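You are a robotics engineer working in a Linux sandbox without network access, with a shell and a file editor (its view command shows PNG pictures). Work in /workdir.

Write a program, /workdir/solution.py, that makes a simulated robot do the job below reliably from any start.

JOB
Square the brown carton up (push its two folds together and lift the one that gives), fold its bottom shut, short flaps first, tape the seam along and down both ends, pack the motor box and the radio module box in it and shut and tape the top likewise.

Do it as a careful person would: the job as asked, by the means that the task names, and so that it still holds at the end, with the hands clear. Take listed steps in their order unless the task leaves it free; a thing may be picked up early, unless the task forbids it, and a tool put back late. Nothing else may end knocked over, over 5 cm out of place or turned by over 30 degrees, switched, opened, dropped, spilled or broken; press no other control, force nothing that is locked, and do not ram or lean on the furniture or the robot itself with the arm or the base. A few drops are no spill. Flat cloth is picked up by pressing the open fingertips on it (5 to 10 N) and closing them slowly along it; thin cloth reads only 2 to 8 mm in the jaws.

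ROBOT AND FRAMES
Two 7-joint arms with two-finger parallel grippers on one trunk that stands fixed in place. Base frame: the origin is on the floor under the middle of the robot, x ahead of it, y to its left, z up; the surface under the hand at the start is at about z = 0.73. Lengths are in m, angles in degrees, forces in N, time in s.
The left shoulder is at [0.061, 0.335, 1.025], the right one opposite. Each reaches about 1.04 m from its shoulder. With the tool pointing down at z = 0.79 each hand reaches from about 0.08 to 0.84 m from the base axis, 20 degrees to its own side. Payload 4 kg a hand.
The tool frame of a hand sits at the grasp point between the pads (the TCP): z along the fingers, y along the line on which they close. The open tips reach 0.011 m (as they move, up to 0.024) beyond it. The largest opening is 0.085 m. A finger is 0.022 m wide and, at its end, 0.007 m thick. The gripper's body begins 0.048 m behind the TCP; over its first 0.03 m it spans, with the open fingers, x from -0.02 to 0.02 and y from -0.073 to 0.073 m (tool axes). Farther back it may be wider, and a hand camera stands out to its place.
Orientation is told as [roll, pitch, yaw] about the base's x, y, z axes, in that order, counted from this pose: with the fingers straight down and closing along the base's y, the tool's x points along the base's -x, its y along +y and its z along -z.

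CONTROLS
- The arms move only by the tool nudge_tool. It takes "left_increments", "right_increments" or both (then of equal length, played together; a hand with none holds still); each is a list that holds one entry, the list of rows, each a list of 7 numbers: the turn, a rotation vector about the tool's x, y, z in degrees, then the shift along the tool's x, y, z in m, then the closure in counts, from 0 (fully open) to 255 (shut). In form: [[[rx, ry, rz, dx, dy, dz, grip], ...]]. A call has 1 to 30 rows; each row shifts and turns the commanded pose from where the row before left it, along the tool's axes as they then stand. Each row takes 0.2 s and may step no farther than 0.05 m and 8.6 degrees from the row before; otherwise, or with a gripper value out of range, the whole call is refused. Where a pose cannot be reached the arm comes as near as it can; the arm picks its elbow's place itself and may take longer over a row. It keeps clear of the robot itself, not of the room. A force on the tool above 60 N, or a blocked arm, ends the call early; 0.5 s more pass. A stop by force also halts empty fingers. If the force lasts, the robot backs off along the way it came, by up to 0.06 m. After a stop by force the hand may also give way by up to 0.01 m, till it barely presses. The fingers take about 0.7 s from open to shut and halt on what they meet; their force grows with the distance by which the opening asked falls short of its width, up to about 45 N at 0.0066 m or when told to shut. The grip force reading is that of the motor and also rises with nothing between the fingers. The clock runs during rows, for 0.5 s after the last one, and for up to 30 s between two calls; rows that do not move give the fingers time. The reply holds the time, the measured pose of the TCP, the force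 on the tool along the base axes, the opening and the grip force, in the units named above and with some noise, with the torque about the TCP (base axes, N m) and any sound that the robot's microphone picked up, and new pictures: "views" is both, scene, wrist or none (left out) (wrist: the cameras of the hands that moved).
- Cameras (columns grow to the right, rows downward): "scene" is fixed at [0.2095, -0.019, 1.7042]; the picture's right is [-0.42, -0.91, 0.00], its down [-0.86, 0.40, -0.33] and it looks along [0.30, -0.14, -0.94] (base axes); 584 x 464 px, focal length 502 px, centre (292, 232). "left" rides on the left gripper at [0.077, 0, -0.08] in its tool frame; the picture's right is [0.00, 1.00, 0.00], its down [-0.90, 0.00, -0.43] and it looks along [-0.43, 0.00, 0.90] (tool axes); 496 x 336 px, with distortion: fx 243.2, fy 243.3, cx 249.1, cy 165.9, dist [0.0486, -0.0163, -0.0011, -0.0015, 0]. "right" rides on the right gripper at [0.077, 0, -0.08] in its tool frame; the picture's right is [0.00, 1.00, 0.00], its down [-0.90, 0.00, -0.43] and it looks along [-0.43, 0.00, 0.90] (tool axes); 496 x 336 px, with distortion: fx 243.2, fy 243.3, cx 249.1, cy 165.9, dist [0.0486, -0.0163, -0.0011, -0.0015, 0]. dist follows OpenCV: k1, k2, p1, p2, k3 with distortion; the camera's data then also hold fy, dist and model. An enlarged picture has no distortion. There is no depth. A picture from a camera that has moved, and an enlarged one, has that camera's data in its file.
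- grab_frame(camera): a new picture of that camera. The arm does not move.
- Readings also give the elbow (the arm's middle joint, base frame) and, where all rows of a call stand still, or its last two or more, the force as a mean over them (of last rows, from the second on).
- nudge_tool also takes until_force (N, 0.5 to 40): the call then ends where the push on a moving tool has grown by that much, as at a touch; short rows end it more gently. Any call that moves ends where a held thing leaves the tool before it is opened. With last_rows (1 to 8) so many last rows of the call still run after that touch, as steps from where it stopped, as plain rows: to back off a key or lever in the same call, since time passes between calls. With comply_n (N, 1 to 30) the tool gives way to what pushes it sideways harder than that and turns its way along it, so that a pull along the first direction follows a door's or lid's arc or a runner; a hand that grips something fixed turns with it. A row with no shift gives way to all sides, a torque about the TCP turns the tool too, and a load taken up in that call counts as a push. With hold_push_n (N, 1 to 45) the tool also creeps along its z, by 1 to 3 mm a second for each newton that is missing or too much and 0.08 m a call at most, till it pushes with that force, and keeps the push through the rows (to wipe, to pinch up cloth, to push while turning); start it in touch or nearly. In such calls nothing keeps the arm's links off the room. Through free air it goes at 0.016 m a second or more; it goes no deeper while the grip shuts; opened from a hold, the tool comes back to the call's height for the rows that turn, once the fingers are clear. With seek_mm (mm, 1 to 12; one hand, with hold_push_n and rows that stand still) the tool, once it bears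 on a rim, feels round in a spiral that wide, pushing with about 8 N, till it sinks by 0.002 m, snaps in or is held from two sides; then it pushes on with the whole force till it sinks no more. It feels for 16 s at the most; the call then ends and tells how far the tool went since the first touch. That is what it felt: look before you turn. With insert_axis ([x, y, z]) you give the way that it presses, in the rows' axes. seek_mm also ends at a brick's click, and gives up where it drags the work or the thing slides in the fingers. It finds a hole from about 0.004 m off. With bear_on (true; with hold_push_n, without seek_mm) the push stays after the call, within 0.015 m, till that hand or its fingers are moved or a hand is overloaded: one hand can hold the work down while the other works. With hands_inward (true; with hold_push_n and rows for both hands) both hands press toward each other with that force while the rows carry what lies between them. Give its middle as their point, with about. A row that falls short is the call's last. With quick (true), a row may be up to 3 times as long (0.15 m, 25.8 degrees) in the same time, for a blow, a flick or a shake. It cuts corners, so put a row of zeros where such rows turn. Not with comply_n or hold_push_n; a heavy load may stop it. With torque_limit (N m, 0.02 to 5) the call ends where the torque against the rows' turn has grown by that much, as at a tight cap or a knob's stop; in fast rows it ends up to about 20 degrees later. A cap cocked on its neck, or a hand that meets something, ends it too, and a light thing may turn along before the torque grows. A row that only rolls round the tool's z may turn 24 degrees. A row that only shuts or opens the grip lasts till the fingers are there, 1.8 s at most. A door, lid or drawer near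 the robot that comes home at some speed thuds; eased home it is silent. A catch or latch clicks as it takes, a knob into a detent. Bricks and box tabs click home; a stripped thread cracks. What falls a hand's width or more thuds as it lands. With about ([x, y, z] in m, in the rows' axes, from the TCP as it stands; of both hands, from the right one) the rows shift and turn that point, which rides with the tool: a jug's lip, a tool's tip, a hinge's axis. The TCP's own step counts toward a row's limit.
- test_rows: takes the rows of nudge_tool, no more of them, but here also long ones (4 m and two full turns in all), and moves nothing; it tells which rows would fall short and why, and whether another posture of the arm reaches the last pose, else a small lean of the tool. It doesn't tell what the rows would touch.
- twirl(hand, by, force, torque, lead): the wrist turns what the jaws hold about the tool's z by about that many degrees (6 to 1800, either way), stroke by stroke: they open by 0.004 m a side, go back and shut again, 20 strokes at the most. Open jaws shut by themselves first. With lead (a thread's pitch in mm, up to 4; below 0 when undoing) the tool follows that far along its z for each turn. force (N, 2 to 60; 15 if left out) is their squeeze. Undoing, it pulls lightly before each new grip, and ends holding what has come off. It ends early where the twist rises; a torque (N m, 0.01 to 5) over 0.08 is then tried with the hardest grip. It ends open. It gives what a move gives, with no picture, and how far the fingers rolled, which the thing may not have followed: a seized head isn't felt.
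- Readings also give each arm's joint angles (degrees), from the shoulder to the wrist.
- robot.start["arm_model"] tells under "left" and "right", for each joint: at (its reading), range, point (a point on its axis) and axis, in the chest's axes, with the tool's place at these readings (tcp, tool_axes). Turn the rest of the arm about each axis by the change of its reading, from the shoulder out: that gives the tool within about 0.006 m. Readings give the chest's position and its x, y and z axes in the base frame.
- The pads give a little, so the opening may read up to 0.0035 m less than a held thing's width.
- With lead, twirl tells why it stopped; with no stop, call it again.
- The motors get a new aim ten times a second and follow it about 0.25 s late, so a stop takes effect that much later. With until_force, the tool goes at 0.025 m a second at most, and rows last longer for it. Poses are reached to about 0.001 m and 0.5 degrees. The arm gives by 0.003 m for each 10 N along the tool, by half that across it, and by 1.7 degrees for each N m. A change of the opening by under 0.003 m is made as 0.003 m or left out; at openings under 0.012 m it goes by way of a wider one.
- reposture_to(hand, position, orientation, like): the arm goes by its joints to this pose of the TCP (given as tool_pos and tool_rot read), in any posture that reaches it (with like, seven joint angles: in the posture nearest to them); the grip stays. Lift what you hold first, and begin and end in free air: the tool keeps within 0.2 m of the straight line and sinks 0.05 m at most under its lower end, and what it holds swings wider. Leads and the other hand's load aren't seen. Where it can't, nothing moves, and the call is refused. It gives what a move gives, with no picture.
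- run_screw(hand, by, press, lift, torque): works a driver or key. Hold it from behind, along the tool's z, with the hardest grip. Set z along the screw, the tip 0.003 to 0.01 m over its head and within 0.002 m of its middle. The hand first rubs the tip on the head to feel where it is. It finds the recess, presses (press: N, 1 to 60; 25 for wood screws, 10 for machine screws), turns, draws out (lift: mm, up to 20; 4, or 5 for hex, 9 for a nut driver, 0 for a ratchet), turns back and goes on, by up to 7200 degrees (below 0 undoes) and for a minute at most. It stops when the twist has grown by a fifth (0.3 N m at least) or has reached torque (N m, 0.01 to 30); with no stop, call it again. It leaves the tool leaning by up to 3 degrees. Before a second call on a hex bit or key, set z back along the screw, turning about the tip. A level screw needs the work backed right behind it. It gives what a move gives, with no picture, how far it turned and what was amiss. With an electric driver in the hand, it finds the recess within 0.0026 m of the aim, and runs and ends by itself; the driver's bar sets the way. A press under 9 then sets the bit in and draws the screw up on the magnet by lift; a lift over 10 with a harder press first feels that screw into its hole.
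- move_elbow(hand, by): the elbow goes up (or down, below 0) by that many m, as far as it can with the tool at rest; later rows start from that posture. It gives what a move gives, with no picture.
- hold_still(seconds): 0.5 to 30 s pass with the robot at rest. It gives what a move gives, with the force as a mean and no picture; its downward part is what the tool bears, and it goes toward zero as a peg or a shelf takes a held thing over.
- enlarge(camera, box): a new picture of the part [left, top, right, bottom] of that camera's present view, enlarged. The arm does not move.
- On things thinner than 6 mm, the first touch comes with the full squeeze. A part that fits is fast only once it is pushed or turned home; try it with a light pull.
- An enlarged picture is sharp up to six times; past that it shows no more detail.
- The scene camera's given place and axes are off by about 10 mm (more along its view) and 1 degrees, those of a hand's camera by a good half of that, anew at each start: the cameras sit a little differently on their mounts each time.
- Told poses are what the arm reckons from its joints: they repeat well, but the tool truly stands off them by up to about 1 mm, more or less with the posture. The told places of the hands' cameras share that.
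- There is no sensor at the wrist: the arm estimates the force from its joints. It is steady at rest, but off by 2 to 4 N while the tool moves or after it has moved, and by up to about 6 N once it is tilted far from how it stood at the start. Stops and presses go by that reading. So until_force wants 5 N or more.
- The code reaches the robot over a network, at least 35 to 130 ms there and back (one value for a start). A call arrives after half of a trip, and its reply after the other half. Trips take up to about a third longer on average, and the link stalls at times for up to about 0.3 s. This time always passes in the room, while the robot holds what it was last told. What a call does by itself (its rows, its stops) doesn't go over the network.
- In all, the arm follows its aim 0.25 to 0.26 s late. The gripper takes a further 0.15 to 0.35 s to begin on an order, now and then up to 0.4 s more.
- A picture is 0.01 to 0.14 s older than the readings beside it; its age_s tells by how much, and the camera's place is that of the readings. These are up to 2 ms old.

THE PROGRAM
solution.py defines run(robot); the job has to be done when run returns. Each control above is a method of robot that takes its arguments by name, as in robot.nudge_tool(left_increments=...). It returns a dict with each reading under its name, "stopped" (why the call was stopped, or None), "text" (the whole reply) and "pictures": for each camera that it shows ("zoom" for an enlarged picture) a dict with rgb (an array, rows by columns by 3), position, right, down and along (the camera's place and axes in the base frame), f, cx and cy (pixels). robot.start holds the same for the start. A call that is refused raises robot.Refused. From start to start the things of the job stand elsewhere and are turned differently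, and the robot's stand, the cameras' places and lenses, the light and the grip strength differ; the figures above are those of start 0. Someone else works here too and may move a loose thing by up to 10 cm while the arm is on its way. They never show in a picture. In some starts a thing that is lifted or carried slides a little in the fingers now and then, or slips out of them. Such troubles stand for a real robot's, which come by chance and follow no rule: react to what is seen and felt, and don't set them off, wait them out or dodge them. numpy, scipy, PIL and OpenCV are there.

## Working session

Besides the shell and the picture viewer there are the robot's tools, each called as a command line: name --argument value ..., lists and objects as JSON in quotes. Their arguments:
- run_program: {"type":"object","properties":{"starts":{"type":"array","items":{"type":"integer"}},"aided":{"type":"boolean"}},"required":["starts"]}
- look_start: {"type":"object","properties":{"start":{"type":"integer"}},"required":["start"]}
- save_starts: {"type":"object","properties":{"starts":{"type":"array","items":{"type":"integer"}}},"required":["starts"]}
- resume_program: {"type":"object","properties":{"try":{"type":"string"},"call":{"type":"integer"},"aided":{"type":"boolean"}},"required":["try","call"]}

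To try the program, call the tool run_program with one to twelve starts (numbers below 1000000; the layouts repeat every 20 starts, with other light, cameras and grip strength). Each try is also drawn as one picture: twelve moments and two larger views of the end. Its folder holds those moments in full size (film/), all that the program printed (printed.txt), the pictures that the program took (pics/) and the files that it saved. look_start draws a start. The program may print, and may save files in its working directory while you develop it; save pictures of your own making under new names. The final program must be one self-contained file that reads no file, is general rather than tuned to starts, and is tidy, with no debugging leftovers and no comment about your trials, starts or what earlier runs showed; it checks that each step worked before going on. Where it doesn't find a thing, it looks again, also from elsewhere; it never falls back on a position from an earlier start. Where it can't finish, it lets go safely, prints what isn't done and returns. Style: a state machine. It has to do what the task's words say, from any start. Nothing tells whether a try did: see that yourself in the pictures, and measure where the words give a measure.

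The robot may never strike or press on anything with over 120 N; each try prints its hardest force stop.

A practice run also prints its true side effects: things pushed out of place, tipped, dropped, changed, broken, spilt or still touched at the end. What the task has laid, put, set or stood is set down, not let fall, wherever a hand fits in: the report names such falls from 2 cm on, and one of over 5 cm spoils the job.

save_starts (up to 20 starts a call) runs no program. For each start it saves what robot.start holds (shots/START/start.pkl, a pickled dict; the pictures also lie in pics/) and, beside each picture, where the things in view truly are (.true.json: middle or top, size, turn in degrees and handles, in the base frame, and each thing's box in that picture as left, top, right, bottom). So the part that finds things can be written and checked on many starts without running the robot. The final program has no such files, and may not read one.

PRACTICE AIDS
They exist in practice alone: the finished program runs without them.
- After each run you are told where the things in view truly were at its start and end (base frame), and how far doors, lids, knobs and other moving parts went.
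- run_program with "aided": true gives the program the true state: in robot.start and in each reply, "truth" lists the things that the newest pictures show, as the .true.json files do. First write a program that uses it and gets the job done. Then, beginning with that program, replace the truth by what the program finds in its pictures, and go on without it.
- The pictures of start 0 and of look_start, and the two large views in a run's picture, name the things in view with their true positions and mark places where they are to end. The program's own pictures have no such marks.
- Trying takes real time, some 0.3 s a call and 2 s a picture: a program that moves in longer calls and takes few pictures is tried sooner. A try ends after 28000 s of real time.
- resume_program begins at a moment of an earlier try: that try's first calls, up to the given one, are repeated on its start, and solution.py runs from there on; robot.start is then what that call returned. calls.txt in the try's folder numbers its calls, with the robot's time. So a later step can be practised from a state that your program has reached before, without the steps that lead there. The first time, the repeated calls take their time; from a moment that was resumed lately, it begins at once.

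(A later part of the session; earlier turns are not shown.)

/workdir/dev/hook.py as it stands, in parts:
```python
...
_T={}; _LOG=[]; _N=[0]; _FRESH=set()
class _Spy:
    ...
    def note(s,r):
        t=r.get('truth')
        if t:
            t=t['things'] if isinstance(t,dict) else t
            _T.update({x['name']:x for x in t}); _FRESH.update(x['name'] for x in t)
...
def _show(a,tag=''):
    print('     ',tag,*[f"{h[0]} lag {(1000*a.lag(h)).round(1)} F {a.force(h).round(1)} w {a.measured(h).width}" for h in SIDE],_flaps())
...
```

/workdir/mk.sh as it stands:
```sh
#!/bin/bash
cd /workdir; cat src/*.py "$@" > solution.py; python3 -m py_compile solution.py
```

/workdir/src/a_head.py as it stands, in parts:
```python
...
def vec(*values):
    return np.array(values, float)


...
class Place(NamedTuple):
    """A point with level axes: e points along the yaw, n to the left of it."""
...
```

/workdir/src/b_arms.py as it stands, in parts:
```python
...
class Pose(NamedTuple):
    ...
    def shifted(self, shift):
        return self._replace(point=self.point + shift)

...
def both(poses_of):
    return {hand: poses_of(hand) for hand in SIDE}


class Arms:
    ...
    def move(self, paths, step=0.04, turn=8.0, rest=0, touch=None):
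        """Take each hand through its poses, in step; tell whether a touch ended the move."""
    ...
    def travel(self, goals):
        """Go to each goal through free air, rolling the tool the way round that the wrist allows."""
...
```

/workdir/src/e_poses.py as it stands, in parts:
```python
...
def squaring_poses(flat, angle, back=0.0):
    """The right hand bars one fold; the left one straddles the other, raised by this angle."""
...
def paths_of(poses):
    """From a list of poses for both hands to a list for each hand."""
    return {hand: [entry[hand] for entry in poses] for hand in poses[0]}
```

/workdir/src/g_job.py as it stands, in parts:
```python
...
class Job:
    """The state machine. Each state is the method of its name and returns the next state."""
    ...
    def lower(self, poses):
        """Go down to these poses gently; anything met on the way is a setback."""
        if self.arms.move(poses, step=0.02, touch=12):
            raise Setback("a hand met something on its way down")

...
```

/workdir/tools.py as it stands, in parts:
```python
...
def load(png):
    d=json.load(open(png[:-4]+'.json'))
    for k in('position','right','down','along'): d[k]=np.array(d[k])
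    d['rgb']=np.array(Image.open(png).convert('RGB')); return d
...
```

```bash
cd /workdir; cat dev/hook.py dev/x.py dev/load.py
```

```text
# ---- DEV HOOK
import pickle as _pk, traceback as _tb, time as _time, os as _os
np.set_printoptions(precision=3, suppress=True, linewidth=200)
_T={}; _LOG=[]; _N=[0]; _FRESH=set()
class _Spy:
    def __init__(s,r): s._r=r; s.start=r.start; s.Refused=r.Refused; s.note(r.start)
    def note(s,r):
        t=r.get('truth')
        if t:
            t=t['things'] if isinstance(t,dict) else t
            _T.update({x['name']:x for x in t}); _FRESH.update(x['name'] for x in t)
    def __getattr__(s,n):
        def f(**k):
            _N[0]+=1; r=getattr(s._r,n)(**k); s.note(r)
            if n=='grab_frame': _LOG.append((_N[0],k['camera'],r['pictures'][k['camera']]))
            for l in r['text'].split('\n'):
                if 'short by' in l or (l.startswith('heard') and set(l[7:].split(', '))-{'rip'}): print(f'      [{_N[0]}]',l[:150])
            if r.get('stopped'): print(f'      [{_N[0]}] stop:',r['stopped'][:130])
            return r
        return f
def _truth(kind):
    if kind.name in BOXES: t=_T[kind.name]; return vec(*t['centre']),t['yaw'],90
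    if kind is GUN: t=_T['red tape gun']; return vec(*t['centre'])+spin(Z,t['yaw'])@vec(-0.047,-0.017,0),t['yaw'],360
    t=_T['brown carton']
    if kind is FLAT: return vec(*t['centre'])+0.07*heading(t['yaw']),t['yaw'],360
    if 'brown carton back wall' in _T and 'brown carton back wall' in _FRESH: return (vec(*t['centre'])+vec(*_T['brown carton back wall']['centre']))/2,t['yaw'],90
    return vec(*t['centre']),t['yaw'],90
def _flaps(): return ' '.join(sorted(''.join(w[0] for w in k.split()[2:]).upper()+f"{t['now']:.0f}" for k,t in _T.items() if 'now' in t and k in _FRESH))
_recognise=recognise
def recognise(views,kinds,place,radius=0.13):
    t0=_time.process_time(); s=_recognise(views,kinds,place,radius); e=''
    try: c,y,p=_truth(s.kind); e=f"err {(1000*(s.place.centre-c))[:2].round(1)} {wrap(s.place.yaw-y,p):.1f} "+(_flaps() if len(s.angles) else '')
    except KeyError: pass
    print(f"   [{_N[0]}] saw {s.kind.name} {s.place.centre[:2]} {s.place.yaw:.1f} {s.angles.round(0)} q={s.score:.2f} moved {1000*np.linalg.norm(s.place.centre-place.centre):.0f} {e} ({_time.process_time()-t0:.1f}s)")
    _FRESH.clear(); return s
def _wrap_state(name):
    f=getattr(Job,name)
    def g(self):
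        a=self.arms; print(f"   [{_N[0]}] t={a.reading['time_s']:.0f}",*[[int(q) for q in a.reading[h+'_joint angles']] for h in SIDE])
        try: _pk.dump({k:v for k,v in self.__dict__.items() if k not in('robot','arms')}|{'state':name},open(f'job_{_N[0]}.pkl','wb'))
        except Exception as e: pass
        try: r=f(self)
        except Setback as e:
            print('      at',[(x.name,x.lineno) for x in _tb.extract_tb(e.__traceback__)[1:4]],*[(a.measured(h).point,[int(q) for q in a.reading[h+'_joint angles']]) for h in SIDE]); raise
        if name=='survey':
            b=self.bench; print('   cams',*[(c.error*[1000,1000,1000,1,1,1,1]).round(1) for c in self.cameras.values()]); print(f'   edge {b.edge:.3f} leaflet',b.leaflet.centre[:2],b.leaflet.yaw,round(b.leaflet_half_width,3),'cloth',None if b.cloth is None else b.cloth.ravel(),'flat',b.flat_place.centre[:2],'site',b.site.centre[:2],b.site.yaw,round(b.margin(b.site),3))
        if name=='tape': print('   heard',{k:a.heard.count(k) for k in set(a.heard)})
        return r
    setattr(Job,name,g)
for _s in State:
    if hasattr(Job,_s.name.lower()): _wrap_state(_s.name.lower())
_run=run
def _show(a,tag=''):
    print('     ',tag,*[f"{h[0]} lag {(1000*a.lag(h)).round(1)} F {a.force(h).round(1)} w {a.measured(h).width}" for h in SIDE],_flaps())
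def _resumed(robot,run,n):
    job=Job(robot); d=_pk.load(open(f'/workdir/runs/{run}/job_{n}.pkl','rb')); st=d.pop('state'); job.__dict__.update(d); _N[0]=n
    if job.bench: job.arms.evasion=lambda hand,pose: job.bench.evasion(pose,hand=='right' and hand in job.arms.carrying)
    for h in SIDE:
        if job.arms.aim[h].width>0.083: job.arms.aim[h]=job.arms.aim[h].opened(OPEN)
    return job,State[st.upper()]
def run(robot):
    try:
        if 'experiment' in globals(): experiment(_Spy(robot))
        else: _run(_Spy(robot))
    finally: _pk.dump(_LOG,open('views.pkl','wb'))
def experiment(robot):
    job,st=_resumed(robot,'046_start0',124); arms=job.arms; flat=job.carton
    ready = squaring_poses(flat, 0, back=0.014)
    arms.travel(both(lambda hand: ready[hand].shifted(0.1 * Z)))
    job.lower(ready); _show(arms,'ready')
    arms.move(squaring_poses(flat, 0), step=0.003, rest=2); _show(arms,'0')
    for angles in ([0.3, 0.6, 1, 1.5, 2, 3, 4, 5, 6], [7, 8, 9, *range(10, 21, 2)],range(22,31,2),range(32,41,2),range(42,51,2),range(52,61,2),range(62,71,2)):
        arms.move(paths_of([squaring_poses(flat, angle) for angle in angles]), rest=2); robot.grab_frame(camera='scene'); _show(arms,angles[-1]); print(_T['brown carton']['centre'],_T['brown carton']['tilt'])
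import glob,sys,json,pickle
for f in sorted(glob.glob('/workdir/src/*.py')): exec(compile(open(f).read(),f,'exec'))
np.set_printoptions(precision=4,suppress=True,linewidth=170)
class FakeRobot:
    def __init__(s,i): s.start=pickle.load(open(f'/workdir/shots/{i}/start.pkl','rb'))
from PIL import Image
def save(im,f='/workdir/view/m.png'): Image.fromarray(im).save(f)
def things(t): return t['things'] if isinstance(t,dict) else t
def overlay(view,solids=None,colours=None,scale=2,reach=3):
    im=cv2.resize((view.rgb*170).clip(0,255).astype(np.uint8),None,fx=scale,fy=scale,interpolation=cv2.INTER_CUBIC)
    if solids is not None:
        o=Outline(view,solids)
        for p in o.pixels: cv2.circle(im,tuple(np.round((p+0.5)*scale-0.5).astype(int)),1,(255,0,255),-1)
        o.snap(view.mask(colours),reach)
        for p,m in zip(o.pixels,o.misses(solids)): cv2.circle(im,tuple(np.round((p+0.5)*scale-0.5).astype(int)),1,(0,255,0) if abs(m)<1.5 else (0,0,255),-1)
    return im
def grid(ims,cols):
    ims=list(ims)+[np.zeros_like(ims[0])]*(-len(ims)%cols)
    return np.vstack([np.hstack(ims[i:i+cols]) for i in range(0,len(ims),cols)])
def load_log(run):
    log=pickle.load(open(f'/workdir/runs/{run}/log.pkl','rb')); cams={}; out=[]; tr={}
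    for tag,h,pic,t in log:
        if h not in cams: cams[h]=Camera(pic)
        out.append((tag,h,View(pic,cams[h]))); tr.update({x['name']:x for x in things(t or [])})
    return out,cams,tr
```

```bash
cd /workdir; cat dev/e5.py dev/c2.py dev/c3.py dev/e4.py; ls runs | tail -5; cat runs/046_start0/printed.txt | cut -c1-260
```

```text
def run(robot):
    b=Bot(robot); b.g={'left':255,'right':255}
    u=rot(Z,-91)@X; v=np.cross(Z,u)
    c=V(0.461,-0.034,0.73); A0=c-0.1*u; C=c+0.24*u; B=c+0.1*u+0.0035*Z
    I=np.interp; w=0.04; gl=grip_of(w); lam=20
    def left(a,back=0.0):
        z=-Z*cosd(lam)+u*sind(lam); n=u*cosd(lam)+Z*sind(lam)
        K=B+0.2*(-u*cosd(a)+Z*sind(a))+0.0035*(-u*sind(a)-Z*cosd(a))*(a>0)
        top=0.007+0.2*sind(a)
        zO=TZ+top+I(a,[0,10,45,80,110],[0.0105,0.008,-0.002,-0.004,-0.002])-w*sind(lam)
        pre=I(a,[0,1,2,6,10,20,30,50,70],[2,14,20,20,14,8,5,3,2])/1000
        sl=min(math.tan(math.radians(lam)),1/math.tan(math.radians(max(a,1))))
        PO=K+u*(max(0,K[2]-zO)*sl+pre-back); PO[2]=zO
        return PO+w/2*n-tip_of(gl)*z,framex(z,v),gl
    def right(a,back=0.0):
        pre=I(a,[0,1,2,6,10,20,30,50,70],[2,14,20,20,14,8,5,3,2])/1000
        lr=I(a,[40,85],[0,24]); h=0.002+0.022*sind(lr)
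        e=C+Z*h+u*(I(a,[0,90],[0,0.0035])-pre+back-(h-0.0035)*cosd(a)/max(sind(a),0.5)*(a>40))
        return edge_hand(e,u,lr,110)
    def go(al,both=True,**k):
        r=b.move(left=[left(a) for a in al],right=[right(a) for a in al] if both else None,hold=3,views='scene',**k); b.show('a=%s'%al[-1],('left','right') if both else ('left',)); b.parts()
    l,r=left(0,0.014),right(0,0.014)
    b.move(left=[(l[0]+0.04*Z,)+l[1:],l],right=[(r[0]+0.04*Z,)+r[1:],r],step=0.02); b.show('down')
    go([0],step=0.003)
    go([0.3,0.6,1,1.5,2,3,4,5,6]); go([7,8,9,10,12,14,16,18,20])
    go(np.arange(22,61,2))
    go(np.arange(62,89,2))
    r=right(88,0.02); b.move(right=[r,(r[0]+0.1*Z+0.05*u,),(r[0]+0.15*Z+0.2*u,down(90))],views='scene',hold=2); b.show('right away'); b.parts()
    for al in(np.arange(90,111,2),np.arange(112,131,2),np.arange(131,140,1),np.arange(138,119,-2),np.arange(118,99,-2),np.arange(98,89,-2)): go(al,False)
    b.move(left=(b.p['left']+0.05*Z,),step=0.005,hold=5,views='scene'); b.show('up'); b.parts()
SIDE={'left':1,'right':-1}
I=np.interp
class Car:
    def __init__(s,x,y,yaw,top):
        s.c=V(x,y,top); s.yaw=yaw; s.e=rot(Z,yaw)@X; s.n=np.cross(Z,s.e); s.B=np.column_stack([s.e,s.n,Z])
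    def at(s,a,b,z): return s.c+s.B@V(a,b,z)
def touch(P,m,R,g):
    return P+m*(0.011*abs(R[:,0]@m)+(width_of(g)/2+0.007)*abs(R[:,1]@m))-tip_of(g)*R[:,2],R,g
def leaning(out,lean): return framex(-Z*cosd(lean)-out*sind(lean),out)
def flap_point(hinge,out,a,r):
    m=out*cosd(a)+Z*sind(a); return hinge+r*(Z*cosd(a)-out*sind(a))+0.002*m,m
def raised(pose,d): return (pose[0]+d,)+tuple(pose[1:])
def short_pose(k,h,a):
    o=SIDE[h]*k.e; R=rot(o,-I(a,[0,70,130],[22,8,4]))@leaning(o,I(a,[0,60,125],[14,14,8]))
    return touch(*flap_point(k.at(SIDE[h]*0.102,0,-0.0055),o,a,I(a,[60,125],[0.05,0.045])),R,255)
def long_pose(k,h,a,s,r,lean,g):
    o=SIDE[h]*k.n
    return touch(*flap_point(k.at(s,SIDE[h]*0.072,-0.0015),o,a,r),leaning(o,lean),g)
def true_car(b,top):
    t=b.truth['brown carton']; y=(t['yaw']+90)%180-90; k=Car(*t['centre'][:2],y,top)
    sg=1 if (rot(Z,t['yaw'])@X)@k.e<0 else -1
    if top<0.86: sg=-sg
    k.c=k.c-sg*0.072*k.n; print('    car',k.c,y); return k
def shut_flaps(b,k):
    def rep(tag): b.show(tag); b.parts()
    for h in SIDE: travel(b,h,*raised(short_pose(k,h,-25),0.05*Z))
    both=lambda al:{h:[short_pose(k,h,a) for a in al] for h in SIDE}
    b.move(**both(np.arange(-25,123,7)),hold=2,views='scene'); b.parts()
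    b.move(**both(np.arange(112,50,-12)))
    b.move(**{h:[raised(short_pose(k,h,52),0.07*Z+0.03*SIDE[h]*k.e),raised(short_pose(k,h,52),0.07*Z+0.03*SIDE[h]*k.e+0.14*SIDE[h]*k.n)] for h in SIDE},views='scene'); b.parts()
    keep=lambda z: touch(k.at(0,0.03,z),Z,leaning(k.n,0),0)
    lp=lambda h,a: long_pose(k,h,a,0.0,I(a,[0,45,80],[0.064,0.046,0.042]),30,0)
    travel(b,'right',*raised(lp('right',-25),0.06*Z-0.05*k.n))
    travel(b,'left',*keep(0.1))
    b.move(left=[keep(0.04),keep(-0.024)],step=0.008,hold=2,views='scene'); b.parts()
    b.move(right=[lp('right',a) for a in np.arange(-25,66,5)],hold=2,views='scene'); b.parts()
    b.move(left=[keep(0.1),raised(lp('left',-25),0.06*Z+0.01*k.n)],views='scene'); b.parts()
    b.move(left=[lp('left',a) for a in np.arange(-25,66,5)],hold=1,views='scene'); b.parts()
    b.move(**{h:[lp(h,a) for a in np.arange(70,96,5)] for h in SIDE},hold=2,views='scene'); rep('long')
    b.move(**{h:[lp(h,a) for a in np.arange(85,20,-10)]+[raised(lp(h,25),0.08*Z+0.06*SIDE[h]*k.n)] for h in SIDE},views='scene'); b.parts()
def straddle(k,z): return touch(k.at(-0.075,0,z),Z,framex(-Z*cosd(10)+k.e*sind(10),k.e),grip_of(0.06))
def beside(k,z,y=0.053): return touch(k.at(0.02,y,z),Z,leaning(k.n,30),0)
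def tape(b,k,g0,gyaw):
    u=-k.e; B=k.B
    def look(tag):
        r=b.r; print(tag,r['time_s'],'FR',(b.force('right')@B).round(1),'M',(V(*r['right_moment'])@B).round(2),'w',r['right_grip_width'],'FL',(b.force('left')@B).round(1),'roller',(roller_now(b)-k.c)@B,[l for l in r['text'].split('\n') if 'heard' in l]); b.parts()
    G=rot(Z,gyaw); p=g0+G@GRIP_P; R=G@GRIP_R
    travel(b,'right',p+0.15*Z,R,grip_of(0.06))
    travel(b,'left',*straddle(k,0.09)); b.move(left=[straddle(k,0.05),straddle(k,-0.005)],step=0.006,hold=2,views='scene'); look('hold')
    b.move(right=[(p,),(None,None,255)],step=0.02,hold=4)
    gt=lambda s,z,phi,y=0: gun_tool(k.at(s,y,z),u,phi)
    via=[(p+0.12*Z,R),(V(0.47,-0.42,0.93),rot(Z,k.yaw)@GRIP_R),(V(0.48,-0.33,1.06),gt(0,0,40)[1])]
    b.move(right=via+[gt(0.135,0.04,88,-0.12),gt(0.135,0.03,88),gt(0.128,-0.06,88)],step=0.025,turn=6,views='scene'); look('ready')
    b.move(right=gt(0.109,-0.06,88),step=0.004,hold=2,views='scene'); look('press')
    b.move(right=[gt(0.109,-0.004,88),gt(0.107,0.006,88),gt(0.1,0.012,89),gt(0.09,0.0095,90),gt(0.04,0.0095,95)],step=0.005,hold=2,views='scene'); look('top')
    b.move(left=[straddle(k,0.03),raised(straddle(k,0.06),0.14*k.n)],step=0.02); travel(b,'left',*beside(k,0.04,0.09))
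    b.move(left=[beside(k,0.01),beside(k,-0.006)],step=0.005,hold=2,views='scene'); look('beside')
    b.move(right=[gt(0.0,0.009,75),gt(-0.05,0.008,55),gt(-0.098,0.008,38)],step=0.006,turn=3,hold=1,views='scene'); look('end')
    b.move(right=[gt(-0.107,0.006,38),gt(-0.1125,0.0,38),gt(-0.113,-0.008,38)],step=0.003,hold=1,views='scene'); look('corner')
    b.move(right=[gt(-0.111,-0.025,38),gt(-0.110,-0.06,38)],step=0.005,hold=1,views='scene'); look('down')
    b.move(right=[gt(-0.112,-0.06,46),gt(-0.115,-0.06,55)],turn=3,hold=1,views='scene'); look('cut')
    b.move(right=[gt(-0.135,-0.06,55),gt(-0.135,0.04,55,-0.06)]+via[::-1]+[(p+0.01*Z,)],step=0.025,turn=6); look('back')
    b.move(right=[(p+0.0005*Z,),(None,None,grip_of(0.06))],step=0.003,hold=3); b.move(right=(p+0.15*Z,),left=beside(k,0.1,0.15),views='scene'); b.parts(); gun_in_hand(b)
def pinch2(c,n,a,gap,tilt=None):
    x=rot(n,a)@np.cross(n,Z); tilt=22*max(0,-sind(a)) if tilt is None else tilt
    return {h:touch(c+s*n*gap,s*n,framex(-s*n*cosd(tilt)-x*sind(tilt),x),grip_of(0.055)) for h,s in SIDE.items()}
def roll_over(b,c0,yaw0,a0,a1,corners,xy,yaw1):
    """corners: (along e, up) of the outline, from the pinch point"""
    n0=rot(Z,yaw0)@Y; n1=rot(Z,yaw1)@Y; hw=0.0735
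    o=pinch2(c0+0.16*Z,n0,a0,hw+0.06)
    for h in SIDE: travel(b,h,*o[h])
    b.move(**path([pinch2(c0,n0,a0,hw+0.03),pinch2(c0,n0,a0,hw+0.012)]),step=0.025)
    b.move(**pinch2(c0,n0,a0,hw-0.005),step=0.003,hold=2,views='scene'); b.show('pinch'); b.parts()
    low=lambda d: -min(-s*sind(d)+z*cosd(d) for s,z in corners)
    w=[]
    for t in np.linspace(0,1,19):
        d=(a1-a0)*t; c=V(*(c0[:2]*(1-t)+t*np.array(xy)),TZ+low(d)+0.012)
        w.append(pinch2(c,rot(Z,yaw0*(1-t)+yaw1*t)@Y,a0+d,hw-0.005))
    b.move(**path(w),step=0.015,turn=6,views='scene'); b.show('turned'); b.parts()
    c1=c-0.012*Z
    b.move(**path([pinch2(c1,n1,a1,hw-0.005),pinch2(c1,n1,a1,hw+0.01)]),step=0.003)
    b.move(**path([pinch2(c1+0.03*Z,n1,a1,hw+0.04),pinch2(c1+0.16*Z,n1,a1,hw+0.06)]),views='scene'); b.parts()
    return c1
def rolled(k,s,z,beta,phi,N):
    """roller pressed with N on the outline point (s,z), whose normal stands beta degrees from e toward up"""
    n=V(cosd(beta),sind(beta)); P=V(s,z)+0.012*n
    d=0.1885*V(cosd(phi),-sind(phi))-0.0335*V(sind(phi),cosd(phi)); t=V(-d[1],d[0])
    P=P-N*(V(0.0011,0.0005)*n+0.05*(t@n)*t)
    return gun_tool(k.at(P[0],0,P[1]),-k.e,phi)
def tape(b,k,g0,gyaw,N=6.0):
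    u=-k.e; B=k.B
    def look(tag):
        r=b.r; print(tag,r['time_s'],'FR',(b.force('right')@B).round(1),'M',(V(*r['right_moment'])@B).round(2),'w',r['right_grip_width'],'FL',(b.force('left')@B).round(1),'roller',((roller_now(b)-k.c)@B).round(3),*gun_true(b,k.c,k.e),b.heard)
    G=rot(Z,gyaw); p=g0+G@GRIP_P; R=G@GRIP_R
    travel(b,'right',p+0.15*Z,R,grip_of(0.06))
    travel(b,'left',*straddle(k,0.09)); b.move(left=[straddle(k,0.05),straddle(k,-0.009)],step=0.006,hold=2,views='scene'); look('hold')
    b.move(right=[(p,),(None,None,255)],step=0.02,hold=4)
    gt=lambda s,z,phi,y=0: gun_tool(k.at(s,y,z),u,phi)
    via=[(p+0.12*Z,R),(V(0.47,-0.42,0.93),rot(Z,k.yaw)@GRIP_R),(V(0.48,-0.33,1.06),gt(0,0,40)[1])]
    b.move(right=via+[gt(0.135,0.04,92,-0.12),gt(0.135,0.03,92),gt(0.128,-0.058,92)],step=0.025,turn=6,views='scene'); look('ready')
    b.move(right=rolled(k,0.104,-0.058,0,92,N),step=0.004,hold=2,views='scene'); look('press')
    b.move(right=rolled(k,0.104,-0.005,0,92,N),step=0.005,views='scene'); look('up')
    b.move(right=[rolled(k,I(be,[0,90],[0.104,0.1]),I(be,[0,90],[-0.005,0]),be,92,N) for be in range(15,91,15)],step=0.005,views='scene'); look('corner')
    b.move(right=rolled(k,0.04,0,90,92,N+2),step=0.005,hold=2,views='scene'); look('top')
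    b.move(left=[straddle(k,0.03),raised(straddle(k,0.06),0.14*k.n)],step=0.02); travel(b,'left',*beside(k,0.04,0.09))
    b.move(left=[beside(k,0.01),beside(k,-0.011)],step=0.005,hold=2,views='scene'); look('beside')
    b.move(right=[rolled(k,s,0,90,I(s,[-0.1,0.04],[28,92]),N+1) for s in np.arange(0.03,-0.101,-0.01)],step=0.006,turn=3,hold=1,views='scene'); look('end')
    b.move(right=[gt(-0.118,0.006,28),gt(-0.124,-0.002,28),gt(-0.124,-0.01,28),rolled(k,-0.104,-0.01,180,28,N+1.5)],step=0.004,hold=1,views='scene'); look('corner')
    b.move(right=rolled(k,-0.104,-0.058,180,28,N+1.5),step=0.005,hold=1,views='scene'); look('down')
    b.move(right=[rolled(k,-0.104,-0.058,180,46,N),rolled(k,-0.104,-0.058,180,56,N-2)],turn=3,hold=1,views='scene'); look('cut')
    b.move(right=[gt(-0.135,-0.06,55),gt(-0.135,0.04,55,-0.06)]+via[::-1]+[(p+0.01*Z,)],step=0.025,turn=6); look('back')
    b.move(right=[(p+0.0005*Z,),(None,None,grip_of(0.06))],step=0.003,hold=3); b.move(right=(p+0.15*Z,),left=beside(k,0.1,0.15),views='scene'); b.parts(); gun_in_hand(b)
def pinch3(c,n,a,gap):
    x=rot(n,a)@np.cross(n,Z); t=24*cosd(a)
    return {h:touch(c+s*n*gap,s*n,rot(x,s*t)@framex(-s*n,x),255) for h,s in SIDE.items()}
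def turn(b,c0,yaw0,a0,a1,c1,yaw1,high,hw=0.0735):
    n0=rot(Z,yaw0)@Y; n1=rot(Z,yaw1)@Y; sq=hw-0.006
    o=pinch3(c0+0.2*Z,n0,a0,hw+0.06)
    for h in SIDE: travel(b,h,*o[h])
    b.move(**path([pinch3(c0,n0,a0,hw+0.03),pinch3(c0,n0,a0,hw+0.012)]),step=0.025)
    b.move(**pinch3(c0,n0,a0,sq),step=0.003,hold=2,views='scene'); b.show('pinch'); b.parts()
    w=[pinch3(c0+0.02*Z,n0,a0,sq)]
    for t in np.linspace(0,1,31):
        c=c0*(1-t)+t*c1; c[2]=min(high,c0[2]+0.03+t*0.4,c1[2]+0.03+(1-t)*0.4)
        w.append(pinch3(c,rot(Z,yaw0*(1-t)+yaw1*t)@Y,a0+(a1-a0)*t,sq))
    b.move(**path(w[:17]),step=0.015,turn=7,views='scene'); b.show('half'); b.parts()
    b.move(**path(w[17:]),step=0.015,turn=7,views='scene'); b.show('turned'); b.parts()
    b.move(**path([pinch3(c1+0.008*Z,n1,a1,sq)]),step=0.01)
    b.move(**path([pinch3(c1,n1,a1,sq)]),step=0.003,hold=2,views='scene'); b.show('down'); b.parts()
    b.move(**path([pinch3(c1,n1,a1,hw+0.01)]),step=0.003)
    b.move(**path([pinch3(c1+0.03*Z,n1,a1,hw+0.04),pinch3(c1+0.2*Z,n1,a1,hw+0.06)]),views='scene'); b.parts()

def pack(b,k,name,w,h,s,cam):
    m=b.truth[name]; c=V(*m['centre']); print(m)
    yaw=(m['yaw']-90)%180+90
    tip=lambda p,g: V(p[0],p[1],p[2]+tip_of(g))
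    g1=grip_of(w-0.008); g0=grip_of(w+0.012); p=tip(V(c[0],c[1],TZ+h-0.02),grip_of(w))
    travel(b,'left',p+0.1*Z,down(yaw),0); b.move(left=[(p,),(None,None,g1)],step=0.02,hold=2); b.show('grip',['left'])
    q=k.at(s,0,0); q[2]=p[2]+0.008; R=framex(-Z,cam*k.e)
    b.move(left=[(V(p[0],p[1],0.84),),(V(0.62,0.15,0.96),)]); travel(b,'left',V(q[0],q[1],0.96),R)
    for z in(0.88,0.83,0.80,q[2]+0.006):
        b.move(left=(V(q[0],q[1],z),),step=0.015,views='both'); b.show('z',['left']); b.parts()
    b.move(left=(q,),step=0.002,hold=2); b.show('down',['left'])
    b.move(left=(None,None,g0),hold=2); b.move(left=(V(q[0],q[1],0.98),),step=0.02,views='both'); b.parts(); print(b.truth[name])
def T(b,n): return b.truth[n]
def run(robot):
    b=Bot(robot)
    ts=V(*T(b,'folded orange t-shirt')['centre']); m=T(b,'motor box'); c=V(*m['centre'])
    yaw=(m['yaw']-135)%90+135
    travel(b,'left',V(c[0],c[1],0.9),down(yaw),0); b.show('over')
    b.move(left=[(V(c[0],c[1],0.758),),(None,None,grip_of(0.05))],hold=2); b.show('grip')
    pk=V(ts[0]+0.2,ts[1]-0.05,0.758)
    b.move(left=[(V(c[0],c[1],0.85),),(pk+0.09*Z,down(180)),(pk+0.01*Z,)])
    b.move(left=[(pk,),(None,None,0)],step=0.004,hold=2); b.move(left=(pk+0.12*Z,),views='scene'); b.show('parked')
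    t=T(b,'brown carton'); c=V(*t['centre']); c[2]=TZ; u=rot(Z,t['yaw'])@X
    top=TZ+0.008+0.024
    travel(b,'left',c-0.03*u+0.12*Z,down(180),255); travel(b,'right',c+0.17*u+0.12*Z,down(90),255); b.show('over carton')
    L=c-0.03*u;Rr=c+0.17*u
    def at(p,z): return (V(p[0],p[1],z),)
    b.move(left=at(L,top+0.01),right=at(Rr,top+0.01))
    b.move(left=at(L,top-0.004),right=at(Rr,top-0.004),step=0.002,hold=3); b.show('press')
    c2=V(0.46,ts[1]-0.3,TZ); u2=-Y
    b.move(left=at(c2-0.03*u2,top-0.004),right=at(c2+0.17*u2,top-0.004),step=0.01,hold=3,views='scene'); b.show('drag'); b.parts()
    b.move(left=at(c2-0.03*u2,top+0.05),right=at(c2+0.17*u2,top+0.05),views='scene'); b.show('up'); b.parts()
045_start12
045_start7
045_start8
046_start0
047_start0
find the things
   [0] t=0 [8, 22, -32, 81, 12, 78, 139] [-43, 38, -85, 91, 38, 86, 135]
   [6] saw flat carton [ 0.434 -0.272] -88.2 [] q=0.86 moved 24 err [6.5 2.1] -0.2  (1.8s)
      [12] stop: stopped in row 12 (right hand): the arm was blocked (hand on the other arm); the commanded pose is now the measured one
      at [('survey', 1188), ('look', 1023), ('travel', 253)] (array([ 0.363, -0.241,  0.957]), [69, 63, 0, 18, 15, 105, -38]) (array([ 0.453, -0.314,  1.049]), [-31, 19, -43, 88, 9, 79, 12])
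setback: an arm was stopped: stopped in row 12 (right hand): the arm was blocked (hand on the other arm); the commanded pose is now the measured one
      [14] stop: stopped in row 4 (right hand): the arm was blocked (hand on the other arm); the commanded pose is now the measured one
setback: an arm was stopped: stopped in row 4 (right hand): the arm was blocked (hand on the other arm); the commanded pose is now the measured one
find the things
   [14] t=24 [67, 45, -3, 49, 18, 94, -33] [-35, 15, -44, 93, 0, 73, 16]
   [20] saw flat carton [ 0.434 -0.272] -88.1 [] q=0.86 moved 10 err [6.3 1.9] -0.1  (1.8s)
   cams [-0.3 -1.2 -1.1 -0.1 -0.6  0.5  0.2] [-1.6 -0.2 -0.3 -0.1 -0.5 -0.   0.4]
   edge 0.154 leaflet [ 0.727 -0.294] -4 0.225 cloth [0.379 0.143 0.593 0.656] flat [ 0.46  -0.117] site [ 0.45 -0.18] 20 0.041
move the boxes out of the way
   [38] t=64 [-44, 17, -47, 97, 11, 72, 22] [-38, 18, -17, 109, -21, 60, -66]
   [41] saw motor box [0.496 0.078] -19.2 [] q=1.00 moved 5 err [-0.1 -1.3] 2.8  (0.1s)
      [49] left hand out of reach, approached as far as the arm can: row 2 (row 2: joint 4 at its end (1 is at the shoulder); short by 0.017 m and 0.0 degrees)
      at [('clear', 1202), ('park_box', 1173), ('set_down', 1097)] (array([0.266, 0.324, 0.818]), [-48, 33, -65, 145, 56, 34, -66]) (array([ 0.446, -0.376,  1.036]), [-39, 16, -41, 93, 10, 74, 27])
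setback: an arm could not follow its path
      [51] heard: thud
move the boxes out of the way
   [51] t=96 [-57, 40, -91, 92, 40, 89, -5] [-38, 15, -41, 93, 10, 75, 25]
   [54] saw motor box [0.496 0.078] -19.2 [] q=0.00 moved 0 err [  80.9 -365.3] -9.2  (0.2s)
   [63] saw motor box [0.415 0.442] -20.3 [] q=0.66 moved 15 err [ 0.1 -1.3] -10.3  (0.2s)
      [71] left hand out of reach, approached as far as the arm can: row 5 (row 5: joint 4 at its end (1 is at the shoulder); short by 0.018 m and 0.0 degrees)
      at [('clear', 1202), ('park_box', 1173), ('set_down', 1097)] (array([0.269, 0.333, 0.822]), [-55, 49, -86, 144, 65, 55, -80]) (array([ 0.465, -0.354,  1.09 ]), [-45, 23, -62, 82, 20, 87, 88])
setback: an arm could not follow its path
      [73] heard: thud
move the boxes out of the way
   [73] t=138 [-54, 51, -104, 92, 50, 99, -16] [-40, 16, -45, 93, 12, 75, 23]
   [76] saw radio module box [0.694 0.026] -81.4 [] q=0.75 moved 10 err [ 0.7 -0.7] -0.4  (0.3s)
      [84] left hand out of reach, approached as far as the arm can: row 4 (row 4: joint 4 at its end (1 is at the shoulder); short by 0.008 m and 0.0 degrees)
      at [('clear', 1202), ('park_box', 1173), ('set_down', 1097)] (array([0.257, 0.342, 0.797]), [-77, 66, -86, 145, 69, 52, 29]) (array([ 0.445, -0.373,  1.04 ]), [-40, 16, -45, 93, 12, 75, 23])
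setback: an arm could not follow its path
move the boxes out of the way
   [86] t=165 [-56, 31, -79, 92, 31, 82, 4] [-41, 16, -45, 93, 11, 74, 23]
   [89] saw radio module box [0.694 0.026] -81.4 [] q=0.00 moved 0 err [ 309.7 -465.7] -13.4  (0.2s)
   [98] saw radio module box [0.384 0.49 ] -68.0 [] q=1.00 moved 9 err [ 0.3 -1.7] -0.0  (0.4s)
      [106] left hand out of reach, approached as far as the arm can: row 3 (row 3: joint 4 at its end (1 is at the shoulder); short by 0.013 m and 0.0 degrees)
      at [('clear', 1202), ('park_box', 1173), ('set_down', 1097)] (array([0.272, 0.332, 0.816]), [-46, 30, -60, 144, 56, 31, -62]) (array([ 0.465, -0.354,  1.09 ]), [-47, 25, -68, 82, 23, 87, 85])
setback: an arm could not follow its path
      [108] heard: thud
move the boxes out of the way
   [108] t=209 [-57, 37, -88, 92, 37, 86, -2] [-43, 17, -48, 93, 13, 75, 22]
lay the flat carton ready
   [109] t=210 [-57, 37, -88, 92, 37, 86, -2] [-43, 17, -48, 93, 13, 75, 22]
   [112] saw flat carton [ 0.427 -0.274] -88.3 [] q=0.89 moved 1 err [-0.1  0.3] -0.3  (0.3s)
   [124] saw flat carton [ 0.46  -0.117] -89.7 [] q=0.87 moved 0 err [0.8 0.2] 0.3  (0.3s)
square the carton up
   [124] t=237 [-7, 50, -53, 73, 6, 66, -98] [-20, 39, -24, 79, -14, 78, -60]
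   [127] saw flat carton [ 0.46  -0.117] -89.7 [] q=0.86 moved 0 err [0.8 0.2] 0.3  (0.4s)
      [134] stop: stopped in row 30 (left hand): the arm was blocked (hand on something outside); the commanded pose is now the measured one
      at [('square', 1238), ('move', 235)] (array([ 0.454, -0.019,  0.924]), [4, 44, -57, 87, 32, 60, -65]) (array([ 0.461, -0.318,  0.753]), [-16, 42, -15, 114, 1, 25, -85])
setback: an arm was stopped: stopped in row 30 (left hand): the arm was blocked (hand on something outside); the commanded pose is now the measured one
      [135] heard: thud
square the carton up
   [136] t=266 [-56, 35, -83, 92, 34, 84, 0] [-38, 15, -39, 94, 9, 74, 26]
   [139] saw flat carton [ 0.454 -0.126] -88.1 [] q=0.84 moved 10 err [-0.   0.1] -0.1  (0.4s)
      [146] stop: stopped in row 30 (left hand): the arm was blocked (hand on something outside); the commanded pose is now the measured one
      at [('square', 1238), ('move', 235)] (array([ 0.446, -0.028,  0.923]), [6, 42, -53, 86, 29, 59, -66]) (array([ 0.459, -0.326,  0.753]), [-18, 42, -15, 114, 0, 25, -80])
setback: an arm was stopped: stopped in row 30 (left hand): the arm was blocked (hand on something outside); the commanded pose is now the measured one
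      [147] heard: thud
square the carton up
   [148] t=296 [-56, 31, -79, 92, 30, 81, 4] [-37, 15, -39, 93, 9, 74, 26]
   [151] saw flat carton [ 0.442 -0.109] -86.2 [] q=0.63 moved 21 err [-2.1 -0.5] -0.2  (1.8s)
      [160] stop: stopped in row 3 (left hand): the held thing left the tool; the commanded pose is now the measured one
      at [('square', 1240), ('move', 230)] (array([ 0.443, -0.145,  0.953]), [18, 43, -48, 78, 24, 52, -69]) (array([ 0.458, -0.336,  0.799]), [-37, 43, -29, 109, -5, 38, -67])
setback: a thing slipped out of the fingers
square the carton up
   [162] t=333 [-54, 26, -71, 92, 25, 79, 10] [-49, 20, -59, 93, 17, 76, 18]
   [165] saw flat carton [ 0.445 -0.176] -266.3 [] q=0.31 moved 67 err [-1.9  2.9] 179.7  (1.6s)
   [168] saw flat carton [ 0.454 -0.115] -76.8 [] q=0.17 moved 61 err [ 7.6 63.5] 9.2  (1.7s)
   [177] saw opened carton [ 0.446 -0.187] 3.6 [87.] q=0.25 moved 9 err [  0.9 -23.5] -0.4 BBF0 BTF0 BW142 FBF0 FTF0 LBF0 LTF0 LW38 RBF0 RTF0 RW38 (2.0s)
   [186] saw flat carton [ 0.441 -0.135] -174.7 [] q=0.31 moved 55 err [-6.3 44.3] -88.7  (2.2s)
      at [('square', 1227), ('see_carton', 1049), ('see', 1045)] (array([ 0.47 , -0.006,  0.999]), [-9, 33, -49, 91, -5, 49, -113]) (array([ 0.47 , -0.369,  1.001]), [-49, 31, -36, 88, -13, 77, -65])
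setback: the flat carton was not recognised
square the carton up
   [188] t=381 [-56, 33, -82, 92, 33, 83, 1] [-51, 21, -63, 93, 20, 76, 15]
   [191] saw flat carton [ 0.445 -0.176] -266.3 [] q=0.31 moved 67 err [-2.   2.9] 179.7  (2.4s)
   [194] saw flat carton [ 0.454 -0.115] -76.8 [] q=0.17 moved 62 err [ 7.5 64.1] 9.2  (2.3s)
   [203] saw opened carton [ 0.448 -0.188] 3.6 [87.] q=0.25 moved 7 err [  2.2 -24.4] -0.4 BBF0 BTF0 BW142 FBF0 FTF0 LBF0 LTF0 LW38 RBF0 RTF0 RW38 (1.8s)
   [212] saw flat carton [ 0.453 -0.13 ] -79.5 [] q=0.21 moved 59 err [ 5.8 49.2] 6.5  (1.9s)
      at [('square', 1227), ('see_carton', 1049), ('see', 1045)] (array([ 0.466, -0.015,  1.088]), [13, 49, -81, 54, 51, 106, 34]) (array([ 0.465, -0.353,  1.09 ]), [-51, 38, -91, 82, 38, 96, 69])
setback: the flat carton was not recognised
not done: square the carton up, stand the carton bottom up, fold the short flaps, fold the long flaps, tape the seam, check the tape, turn the carton upright, pack the boxes, fold the short flaps at the top, fold the long flaps at the top, tape the seam at the
```

```bash
cd /workdir; python3 dev/layouts.py; cat shots/0/pics/000_scene.true.json | head -c 3500
```

```text
 0  0.42 -0.20   -88 |  0.50  0.08    68 |  0.69  0.03    99 |  0.51 -0.63     0 |  0.49  0.27   -89 |  0.83 -0.28   -94 |
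 1  0.31 -0.16   -69 |  0.54  0.14   -90 |  0.47 -0.01   156 |  0.39 -0.53    20 |  0.39  0.32   -91 |  0.72 -0.25   -97 |
 2  0.48 -0.20   -78 |  0.49  0.17   149 |  0.51  0.01   150 |  0.54 -0.50     3 |  0.54  0.37   -89 |                    
 3  0.36 -0.21   -60 |  0.37  0.03   178 |  0.47  0.05    82 |  0.48 -0.52    22 |  0.39  0.32   -91 |  0.72 -0.11  -100 |
 4  0.51 -0.19  -113 |  0.40  0.01   140 |  0.57  0.04   -52 |  0.49 -0.53    -4 |  0.44  0.32   -91 |  0.79 -0.29   -84 |
 5  0.50 -0.12   -77 |  0.60  0.22    98 |  0.47  0.08    -9 |  0.46 -0.48    23 |  0.44  0.42   -91 |  0.74 -0.12   -80 |
 6  0.48 -0.09  -132 |  0.32  0.11    63 |  0.48  0.12   143 |  0.46 -0.43    30 |  0.39  0.42   -91 |  0.77 -0.16   -88 |
 7  0.33 -0.10   -97 |  0.46  0.11    70 |  0.31  0.10  -174 |  0.52 -0.49    -7 |  0.39  0.42   -91 |  0.65 -0.13   -89 |
 8  0.37 -0.29   -56 |  0.31 -0.01   163 |  0.47  0.04   114 |  0.52 -0.65    -4 |                      0.73 -0.20   -93 |
 9  0.47  0.04   -99 |  0.57  0.20   -92 |  0.46  0.26  -168 |                      0.54  0.47   -91 |                    
10  0.63 -0.10   -99 |  0.38 -0.08   176 |  0.59  0.09   -52 |  0.60 -0.58    27 |  0.49  0.32   -91 |  0.87 -0.20   -91 |
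11  0.54 -0.21  -121 |  0.46  0.01   136 |  0.45  0.13     0 |  0.49 -0.56   -16 |  0.49  0.32   -89 |  0.82 -0.30   -94 |
12  0.49 -0.12    15 |  0.57  0.10    -5 |  0.50  0.21   140 |  0.53 -0.37    16 |  0.49  0.42   -91 |                    
13  0.48 -0.02     7 |  0.35  0.13  -154 |  0.46  0.15  -137 |  0.49 -0.43    21 |  0.49  0.37   -89 |  0.82 -0.13  -101 |
14  0.41 -0.03   -89 |  0.32  0.13   152 |  0.43  0.23    63 |                      0.44  0.47   -91 |  0.74  0.06   -79 |
15  0.60 -0.10  -112 |  0.48  0.13  -107 |  0.42 -0.07    -8 |                      0.54  0.32   -91 |                    
16  0.42 -0.01   -79 |  0.42  0.27    26 |  0.57  0.18  -102 |  0.53 -0.34     6 |  0.44  0.47   -89 |  0.79 -0.02   -87 |
17  0.47 -0.10  -104 |  0.60  0.11   134 |  0.65 -0.07   104 |  0.58 -0.44    10 |  0.49  0.37   -91 |                    
18  0.36 -0.32   -69 |  0.43 -0.10    27 |  0.55  0.05   142 |  0.56 -0.62    15 |  0.39  0.27   -89 |                    
19  0.49 -0.16   -91 |  0.57  0.09  -132 |  0.39  0.05     6 |  0.52 -0.48    10 |  0.49  0.37   -91 |  0.83 -0.26   -92 |
{'carton leaflet', 'brown carton right bottom flap', 'brown carton front bottom flap', 'brown carton inside', 'motor box', 'brown carton left wall', 'radio module box', 'brown carton back bottom flap', 'brown carton left top flap', 'brown carton right top flap', 'brown carton back wall', 'brown carton left bottom flap', 'folded orange t-shirt', 'brown carton front top flap', 'brown carton back top flap', 'red tape gun', 'brown carton'}
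{"time_s": 0.0, "things": [{"name": "brown carton", "centre": [0.425, -0.204, 0.732], "size": [0.2, 0.096, 0.004], "yaw": -88.0, "tilt": 0, "foot_top_z": [0.73, 0.733]}, {"name": "motor box", "centre": [0.496, 0.079, 0.75], "size": [0.056, 0.056, 0.04], "yaw": 68.0, "tilt": 0, "foot_top_z": [0.73, 0.77], "box": [165, 261, 199, 296]}, {"name": "brown carton inside", "top": [0.383, -0.205, 0.803], "size": [0.188, 0.128], "yaw": -88.0}, {"name": "radio module box", "centre": [0.693, 0.027, 0.746], "size": [0.095, 0.052, 0.032], "yaw": 99.0, "tilt": 0, "foot_top_z": [0.73, 0.762], "box": [143, 159, 199, 208]}, {"name": "brown carton back wall", "centre": [0.429, -0.344, 0.741], "moves": "turns", "axis": [-1.0, -0.03, 0.0], "pivot": [0.432, -0.444, 0.739], "now": 178.0, "shut_open": [90.0, 0.0], "box": [336, 182, 446, 265]}, {"name": "brown carton back top flap", "centre": [0.513, -0.342, 0.741], "handles": [[0.54, -0.341, 0.741]], "moves": "turns", "axis": [-0.03, 1.0, 0.0], "pivot": [0.477, -0.343, 0.741], "now": 0.0, "shut_open": [90.0, 0.0], "box": [321, 155, 420, 222]}, {"name": "brown carton front top flap", "centre": [0.509, -0.202, 0.732], "handles": [[0.536, -0.201, 0.732]], "moves": "turns", "axis": [0.03, -1.0, 0.0], "pivot": [0.473, -0.203, 0.732], "now": 0.0, "shut_open": [90.0, 0.0], "box": [260, 194, 337, 231]}, {"name": "brown carton back bottom flap", "centre": [0.345, -0.346, 0.741], "handles": [[0.319, -0.379, 0.741]], "moves": "turns", "axis": [0.03, -1.0, 0.0], "pivot": [0.381, -0.345, 0.741], "now": 0.0, "shut_open": [90.0, 0.0], "box": [361, 222, 464, 295]}, {"name": "brown carton left wall", "centre": [0.424, -0.174, 0.738], "moves": "turns", "axis": [-1.0, -0.03, 0.0], "pivot": [0.426, -0.244, 0.739], "now": 2.0, "shut_open": [90.0, 0.0], "box": [274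, 224, 358, 295]}, {"name": "brown carton left top flap", "centre": [0.504, -0.172, 0.738], "handles": [[0.532, -0.171, 0.738]], "moves": "turns", "axis": [-0.03, 1.0, -0.03], "pivot": [0.469, -0.173, 0.738], "now": 0.0, "shut_open": [90.0, 0.0], "box": [261, 196, 336, 254]}, {"name": "folded orange t-shirt", "centre": [0.49, 0.268, 0.761], "size": [0.215, 0.244, 0.021], "yaw": -89.0, "tilt": 0, "foot_top_z": [0.749, 0.773], "box": [20, 269, 155, 403]}, {"name": "brown carton front bottom flap", "centre": [0.341, -0.206, 0.732], "handles": [[0.313, -0.175, 0.732]], "moves": "turns", "axis": [-0.03, 1.0, 0.0], "pivot": [0.377, -0.205, 0.732], "now": 0.0, "shut_open": [90.0, 0.0], "box": [297, 265, 402, 329]}, {"name": "brown carton left bottom flap", "centre": [0.345, -0.176, 0.738], "handles": [[0.318, -0.199, 0.739]], "moves": "turns", "axis": [0.03, -1.0, 0.03], "pivot": [0.38, -0.175, 0.738], "now": 0.0, "shut_open": [90.0, 0.0], "box": [297, 263, 375, 327]}, {"name": "carton leaflet", "centre": [0.827, -0.284, 0.863], "size": [0.42, 0.193, 0.265], "yaw": -94.0, "tilt": 0, "foot_top_z": [0.73, 0.995], "box": [155, 0, 384, 148]}, {"name": "red tape gun", "centre": [0.511, -0.629, 0.759], "size": [0.307, 0.125, 0.058], "yaw": 0.0, "tilt": 0, "foot_top_z": [0.73, 0.788], "handles": [[0.417, -0.646, 0.759]], "box": [457, 60, 547, 194]}]}
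```

```bash
cd /workdir; python3 - <<'E'
s=open('dev/hook.py').read()
s=s.replace("class _Spy:\n    def __init__(s,r): s._r=r; s.start=r.start; s.Refused=r.Refused; s.note(r.start)",
'''import sys as _sys, types as _types
_m=_types.ModuleType('sol'); _sys.modules['sol']=_m
for _c in (Place,Camera,Bench,Pose): _c.__module__='sol'; setattr(_m,_c.__name__,_c)
class _Spy:
    def __init__(s,r):
        s._r=r; s.start=dict(r.start); s.Refused=r.Refused; s.note(r.start)
        if 'arm_model' not in s.start:
            z=_pk.load(open('/workdir/shots/0/start.pkl','rb')); s.start.update(arm_model=z['arm_model'],pictures=z['pictures'])
            s.start.setdefault('chest position',z['chest position'])''')
s=s.replace("except Exception as e: pass","except Exception as e: print('pickle',e)")
open('dev/hook.py','w').write(s)
E
cat > dev/x.py <<'E'
def experiment(robot):
    job=Job(robot); arms=job.arms; flat=Place(vec(0.460,-0.117,0.73),-89.7)
    ready = squaring_poses(flat, 0, back=0.014)
    arms.travel(both(lambda hand: ready[hand].shifted(0.1 * Z)))
    job.lower(ready); _show(arms,'ready')
    arms.move(squaring_poses(flat, 0), step=0.003, rest=2); _show(arms,'0')
    for angles in ([0.3, 0.6, 1, 1.5, 2, 3, 4, 5, 6], [7, 8, 9, *range(10, 21, 2)],range(22,31,2),range(32,41,2),range(42,51,2),range(52,61,2),range(62,71,2),range(72,81,2),range(82,89,2)):
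        arms.move(paths_of([squaring_poses(flat, angle) for angle in angles]), rest=2); robot.grab_frame(camera='scene'); _show(arms,angles[-1]); print(_T['brown carton']['centre'],_T['brown carton']['tilt'])
E
./mk.sh dev/hook.py dev/x.py; sed -n 120,140p runs/046_start0/calls.txt | cut -c1-200
```

```text
120 233.7 s nudge_tool
121 235.1 s nudge_tool
122 236.8 s nudge_tool
123 237.0 s grab_frame
124 237.1 s grab_frame
125 238.5 s nudge_tool
126 238.6 s grab_frame
127 238.8 s grab_frame
128 241.9 s nudge_tool
129 242.0 s grab_frame
130 242.2 s grab_frame
131 247.0 s nudge_tool
132 249.1 s nudge_tool
133 251.9 s nudge_tool
134 259.1 s nudge_tool
135 261.9 s nudge_tool
136 265.9 s nudge_tool
137 269.4 s nudge_tool
138 269.6 s grab_frame
139 269.8 s grab_frame
140 272.9 s nudge_tool
```

resume_program --try "046_start0" --call 124 --aided true

```text
start 0: the program crashed; ended at 237 s after 0 calls; force stops 0; side effects: mended motor was dropped, not set down; picture: runs/048_start0/film.png
truly, at the start (base frame, m): brown carton middle [0.425, -0.204, 0.732], turned -88.0 degrees; motor box middle [0.496, 0.079, 0.75], turned 68.0 degrees; brown carton inside top [0.383, -0.205, 0.803], turned -88.0 degrees; radio module box middle [0.693, 0.027, 0.746], turned 99.0 degrees; brown carton back wall middle [0.429, -0.344, 0.741], turned to 178.0 degrees (shut 90.0, open 0.0); brown carton back top flap middle [0.513, -0.342, 0.741], turned to 0.0 degrees (shut 90.0, open 0.0); brown carton front top flap middle [0.509, -0.202, 0.732], turned to 0.0 degrees (shut 90.0, open 0.0); brown carton back bottom flap middle [0.345, -0.346, 0.741], turned to 0.0 degrees (shut 90.0, open 0.0); brown carton left wall middle [0.424, -0.174, 0.738], turned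 to 2.0 degrees (shut 90.0, open 0.0); brown carton left top flap middle [0.504, -0.172, 0.738], turned to 0.0 degrees (shut 90.0, open 0.0); folded orange t-shirt middle [0.49, 0.268, 0.761], turned -89.0 degrees; brown carton front bottom flap middle [0.341, -0.206, 0.732], turned to 0.0 degrees (shut 90.0, open 0.0); brown carton left bottom flap middle [0.345, -0.176, 0.738], turned to 0.0 degrees (shut 90.0, open 0.0); carton leaflet middle [0.827, -0.284, 0.863], turned -94.0 degrees; red tape gun middle [0.511, -0.629, 0.759], turned 0.0 degrees
truly, at the end (base frame, m): brown carton middle [0.459, -0.047, 0.732], turned -90.0 degrees; motor box middle [0.436, 0.348, 0.799], turned -64.0 degrees; brown carton inside top [0.417, -0.047, 0.803], turned -90.0 degrees; radio module box middle [0.44, 0.351, 0.843], turned -14.0 degrees; brown carton left top flap middle [0.539, -0.017, 0.738], turned to 0.0 degrees (shut 90.0, open 0.0); brown carton back top flap middle [0.543, -0.187, 0.741], turned to 0.0 degrees (shut 90.0, open 0.0); brown carton left wall middle [0.459, -0.017, 0.738], turned to 2.0 degrees (shut 90.0, open 0.0); brown carton back wall middle [0.46, -0.187, 0.741], turned to 178.0 degrees (shut 90.0, open 0.0); brown carton front top flap middle [0.543, -0.047, 0.732], turned to 0.1 degrees (shut 90.0, open 0.0); brown carton left bottom flap middle [0.379, -0.017, 0.738], turned to 0.0 degrees (shut 90.0, open 0.0); brown carton right bottom flap middle [0.38, -0.217, 0.734], turned to 0.0 degrees (shut 90.0, open 0.0); brown carton back bottom flap middle [0.376, -0.187, 0.741], turned to 0.0 degrees (shut 90.0, open 0.0); brown carton front bottom flap middle [0.375, -0.047, 0.732], turned to 0.0 degrees (shut 90.0, open 0.0); folded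 orange t-shirt middle [0.485, 0.264, 0.761], turned -91.0 degrees; carton leaflet middle [0.827, -0.284, 0.863], turned -94.0 degrees; folded orange t-shirt middle [0.493, 0.272, 0.74], turned -91.0 degrees
truly, parts that move: brown carton back wall turns from 90 (shut) to 0 (open) degrees: 178 at the start, 178 to 178 on the way, 178 at the end; brown carton back top flap turns from 90 (shut) to 0 (open) degrees: 0 at the start, 0 to 0 on the way, 0 at the end; brown carton front top flap turns from 90 (shut) to 0 (open) degrees: 0 at the start, 0 to 0.1 on the way, 0.1 at the end; brown carton back bottom flap turns from 90 (shut) to 0 (open) degrees: 0 at the start, 0 to 0 on the way, 0 at the end; brown carton left wall turns from 90 (shut) to 0 (open) degrees: 2 at the start, 2 to 2 on the way, 2 at the end; brown carton left top flap turns from 90 (shut) to 0 (open) degrees: 0 at the start, 0 to 0 on the way, 0 at the end; brown carton front bottom flap turns from 90 (shut) to 0 (open) degrees: 0 at the start, 0 to 0 on the way, 0 at the end; brown carton left bottom flap turns from 90 (shut) to 0 (open) degrees: 0 at the start, 0 to 0 on the way, 0 at the end
Traceback (most recent call last):
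  File "solution.py", line 1468, in run
    if 'experiment' in globals(): experiment(_Spy(robot))
                                  ~~~~~~~~~~^^^^^^^^^^^^^
  File "solution.py", line 1472, in experiment
    job=Job(robot); arms=job.arms; flat=Place(vec(0.460,-0.117,0.73),-89.7)
  File "solution.py", line 987, in __init__
    self.cameras = both(lambda hand: Camera(robot.start["pictures"][hand]))
                   ~~~~^^^^^^^^^^^^^^^^^^^^^^^^^^^^^^^^^^^^^^^^^^^^^^^^^^^^
  File "solution.py", line 166, in both
    return {hand: poses_of(hand) for hand in SIDE}
                  ~~~~~~~~^^^^^^
  File "solution.py", line 987, in <lambda>
    self.cameras = both(lambda hand: Camera(robot.start["pictures"][hand]))
                                            ~~~~~~~~~~~~~~~~~~~~~~~^^^^^^
KeyError: 'left'
```

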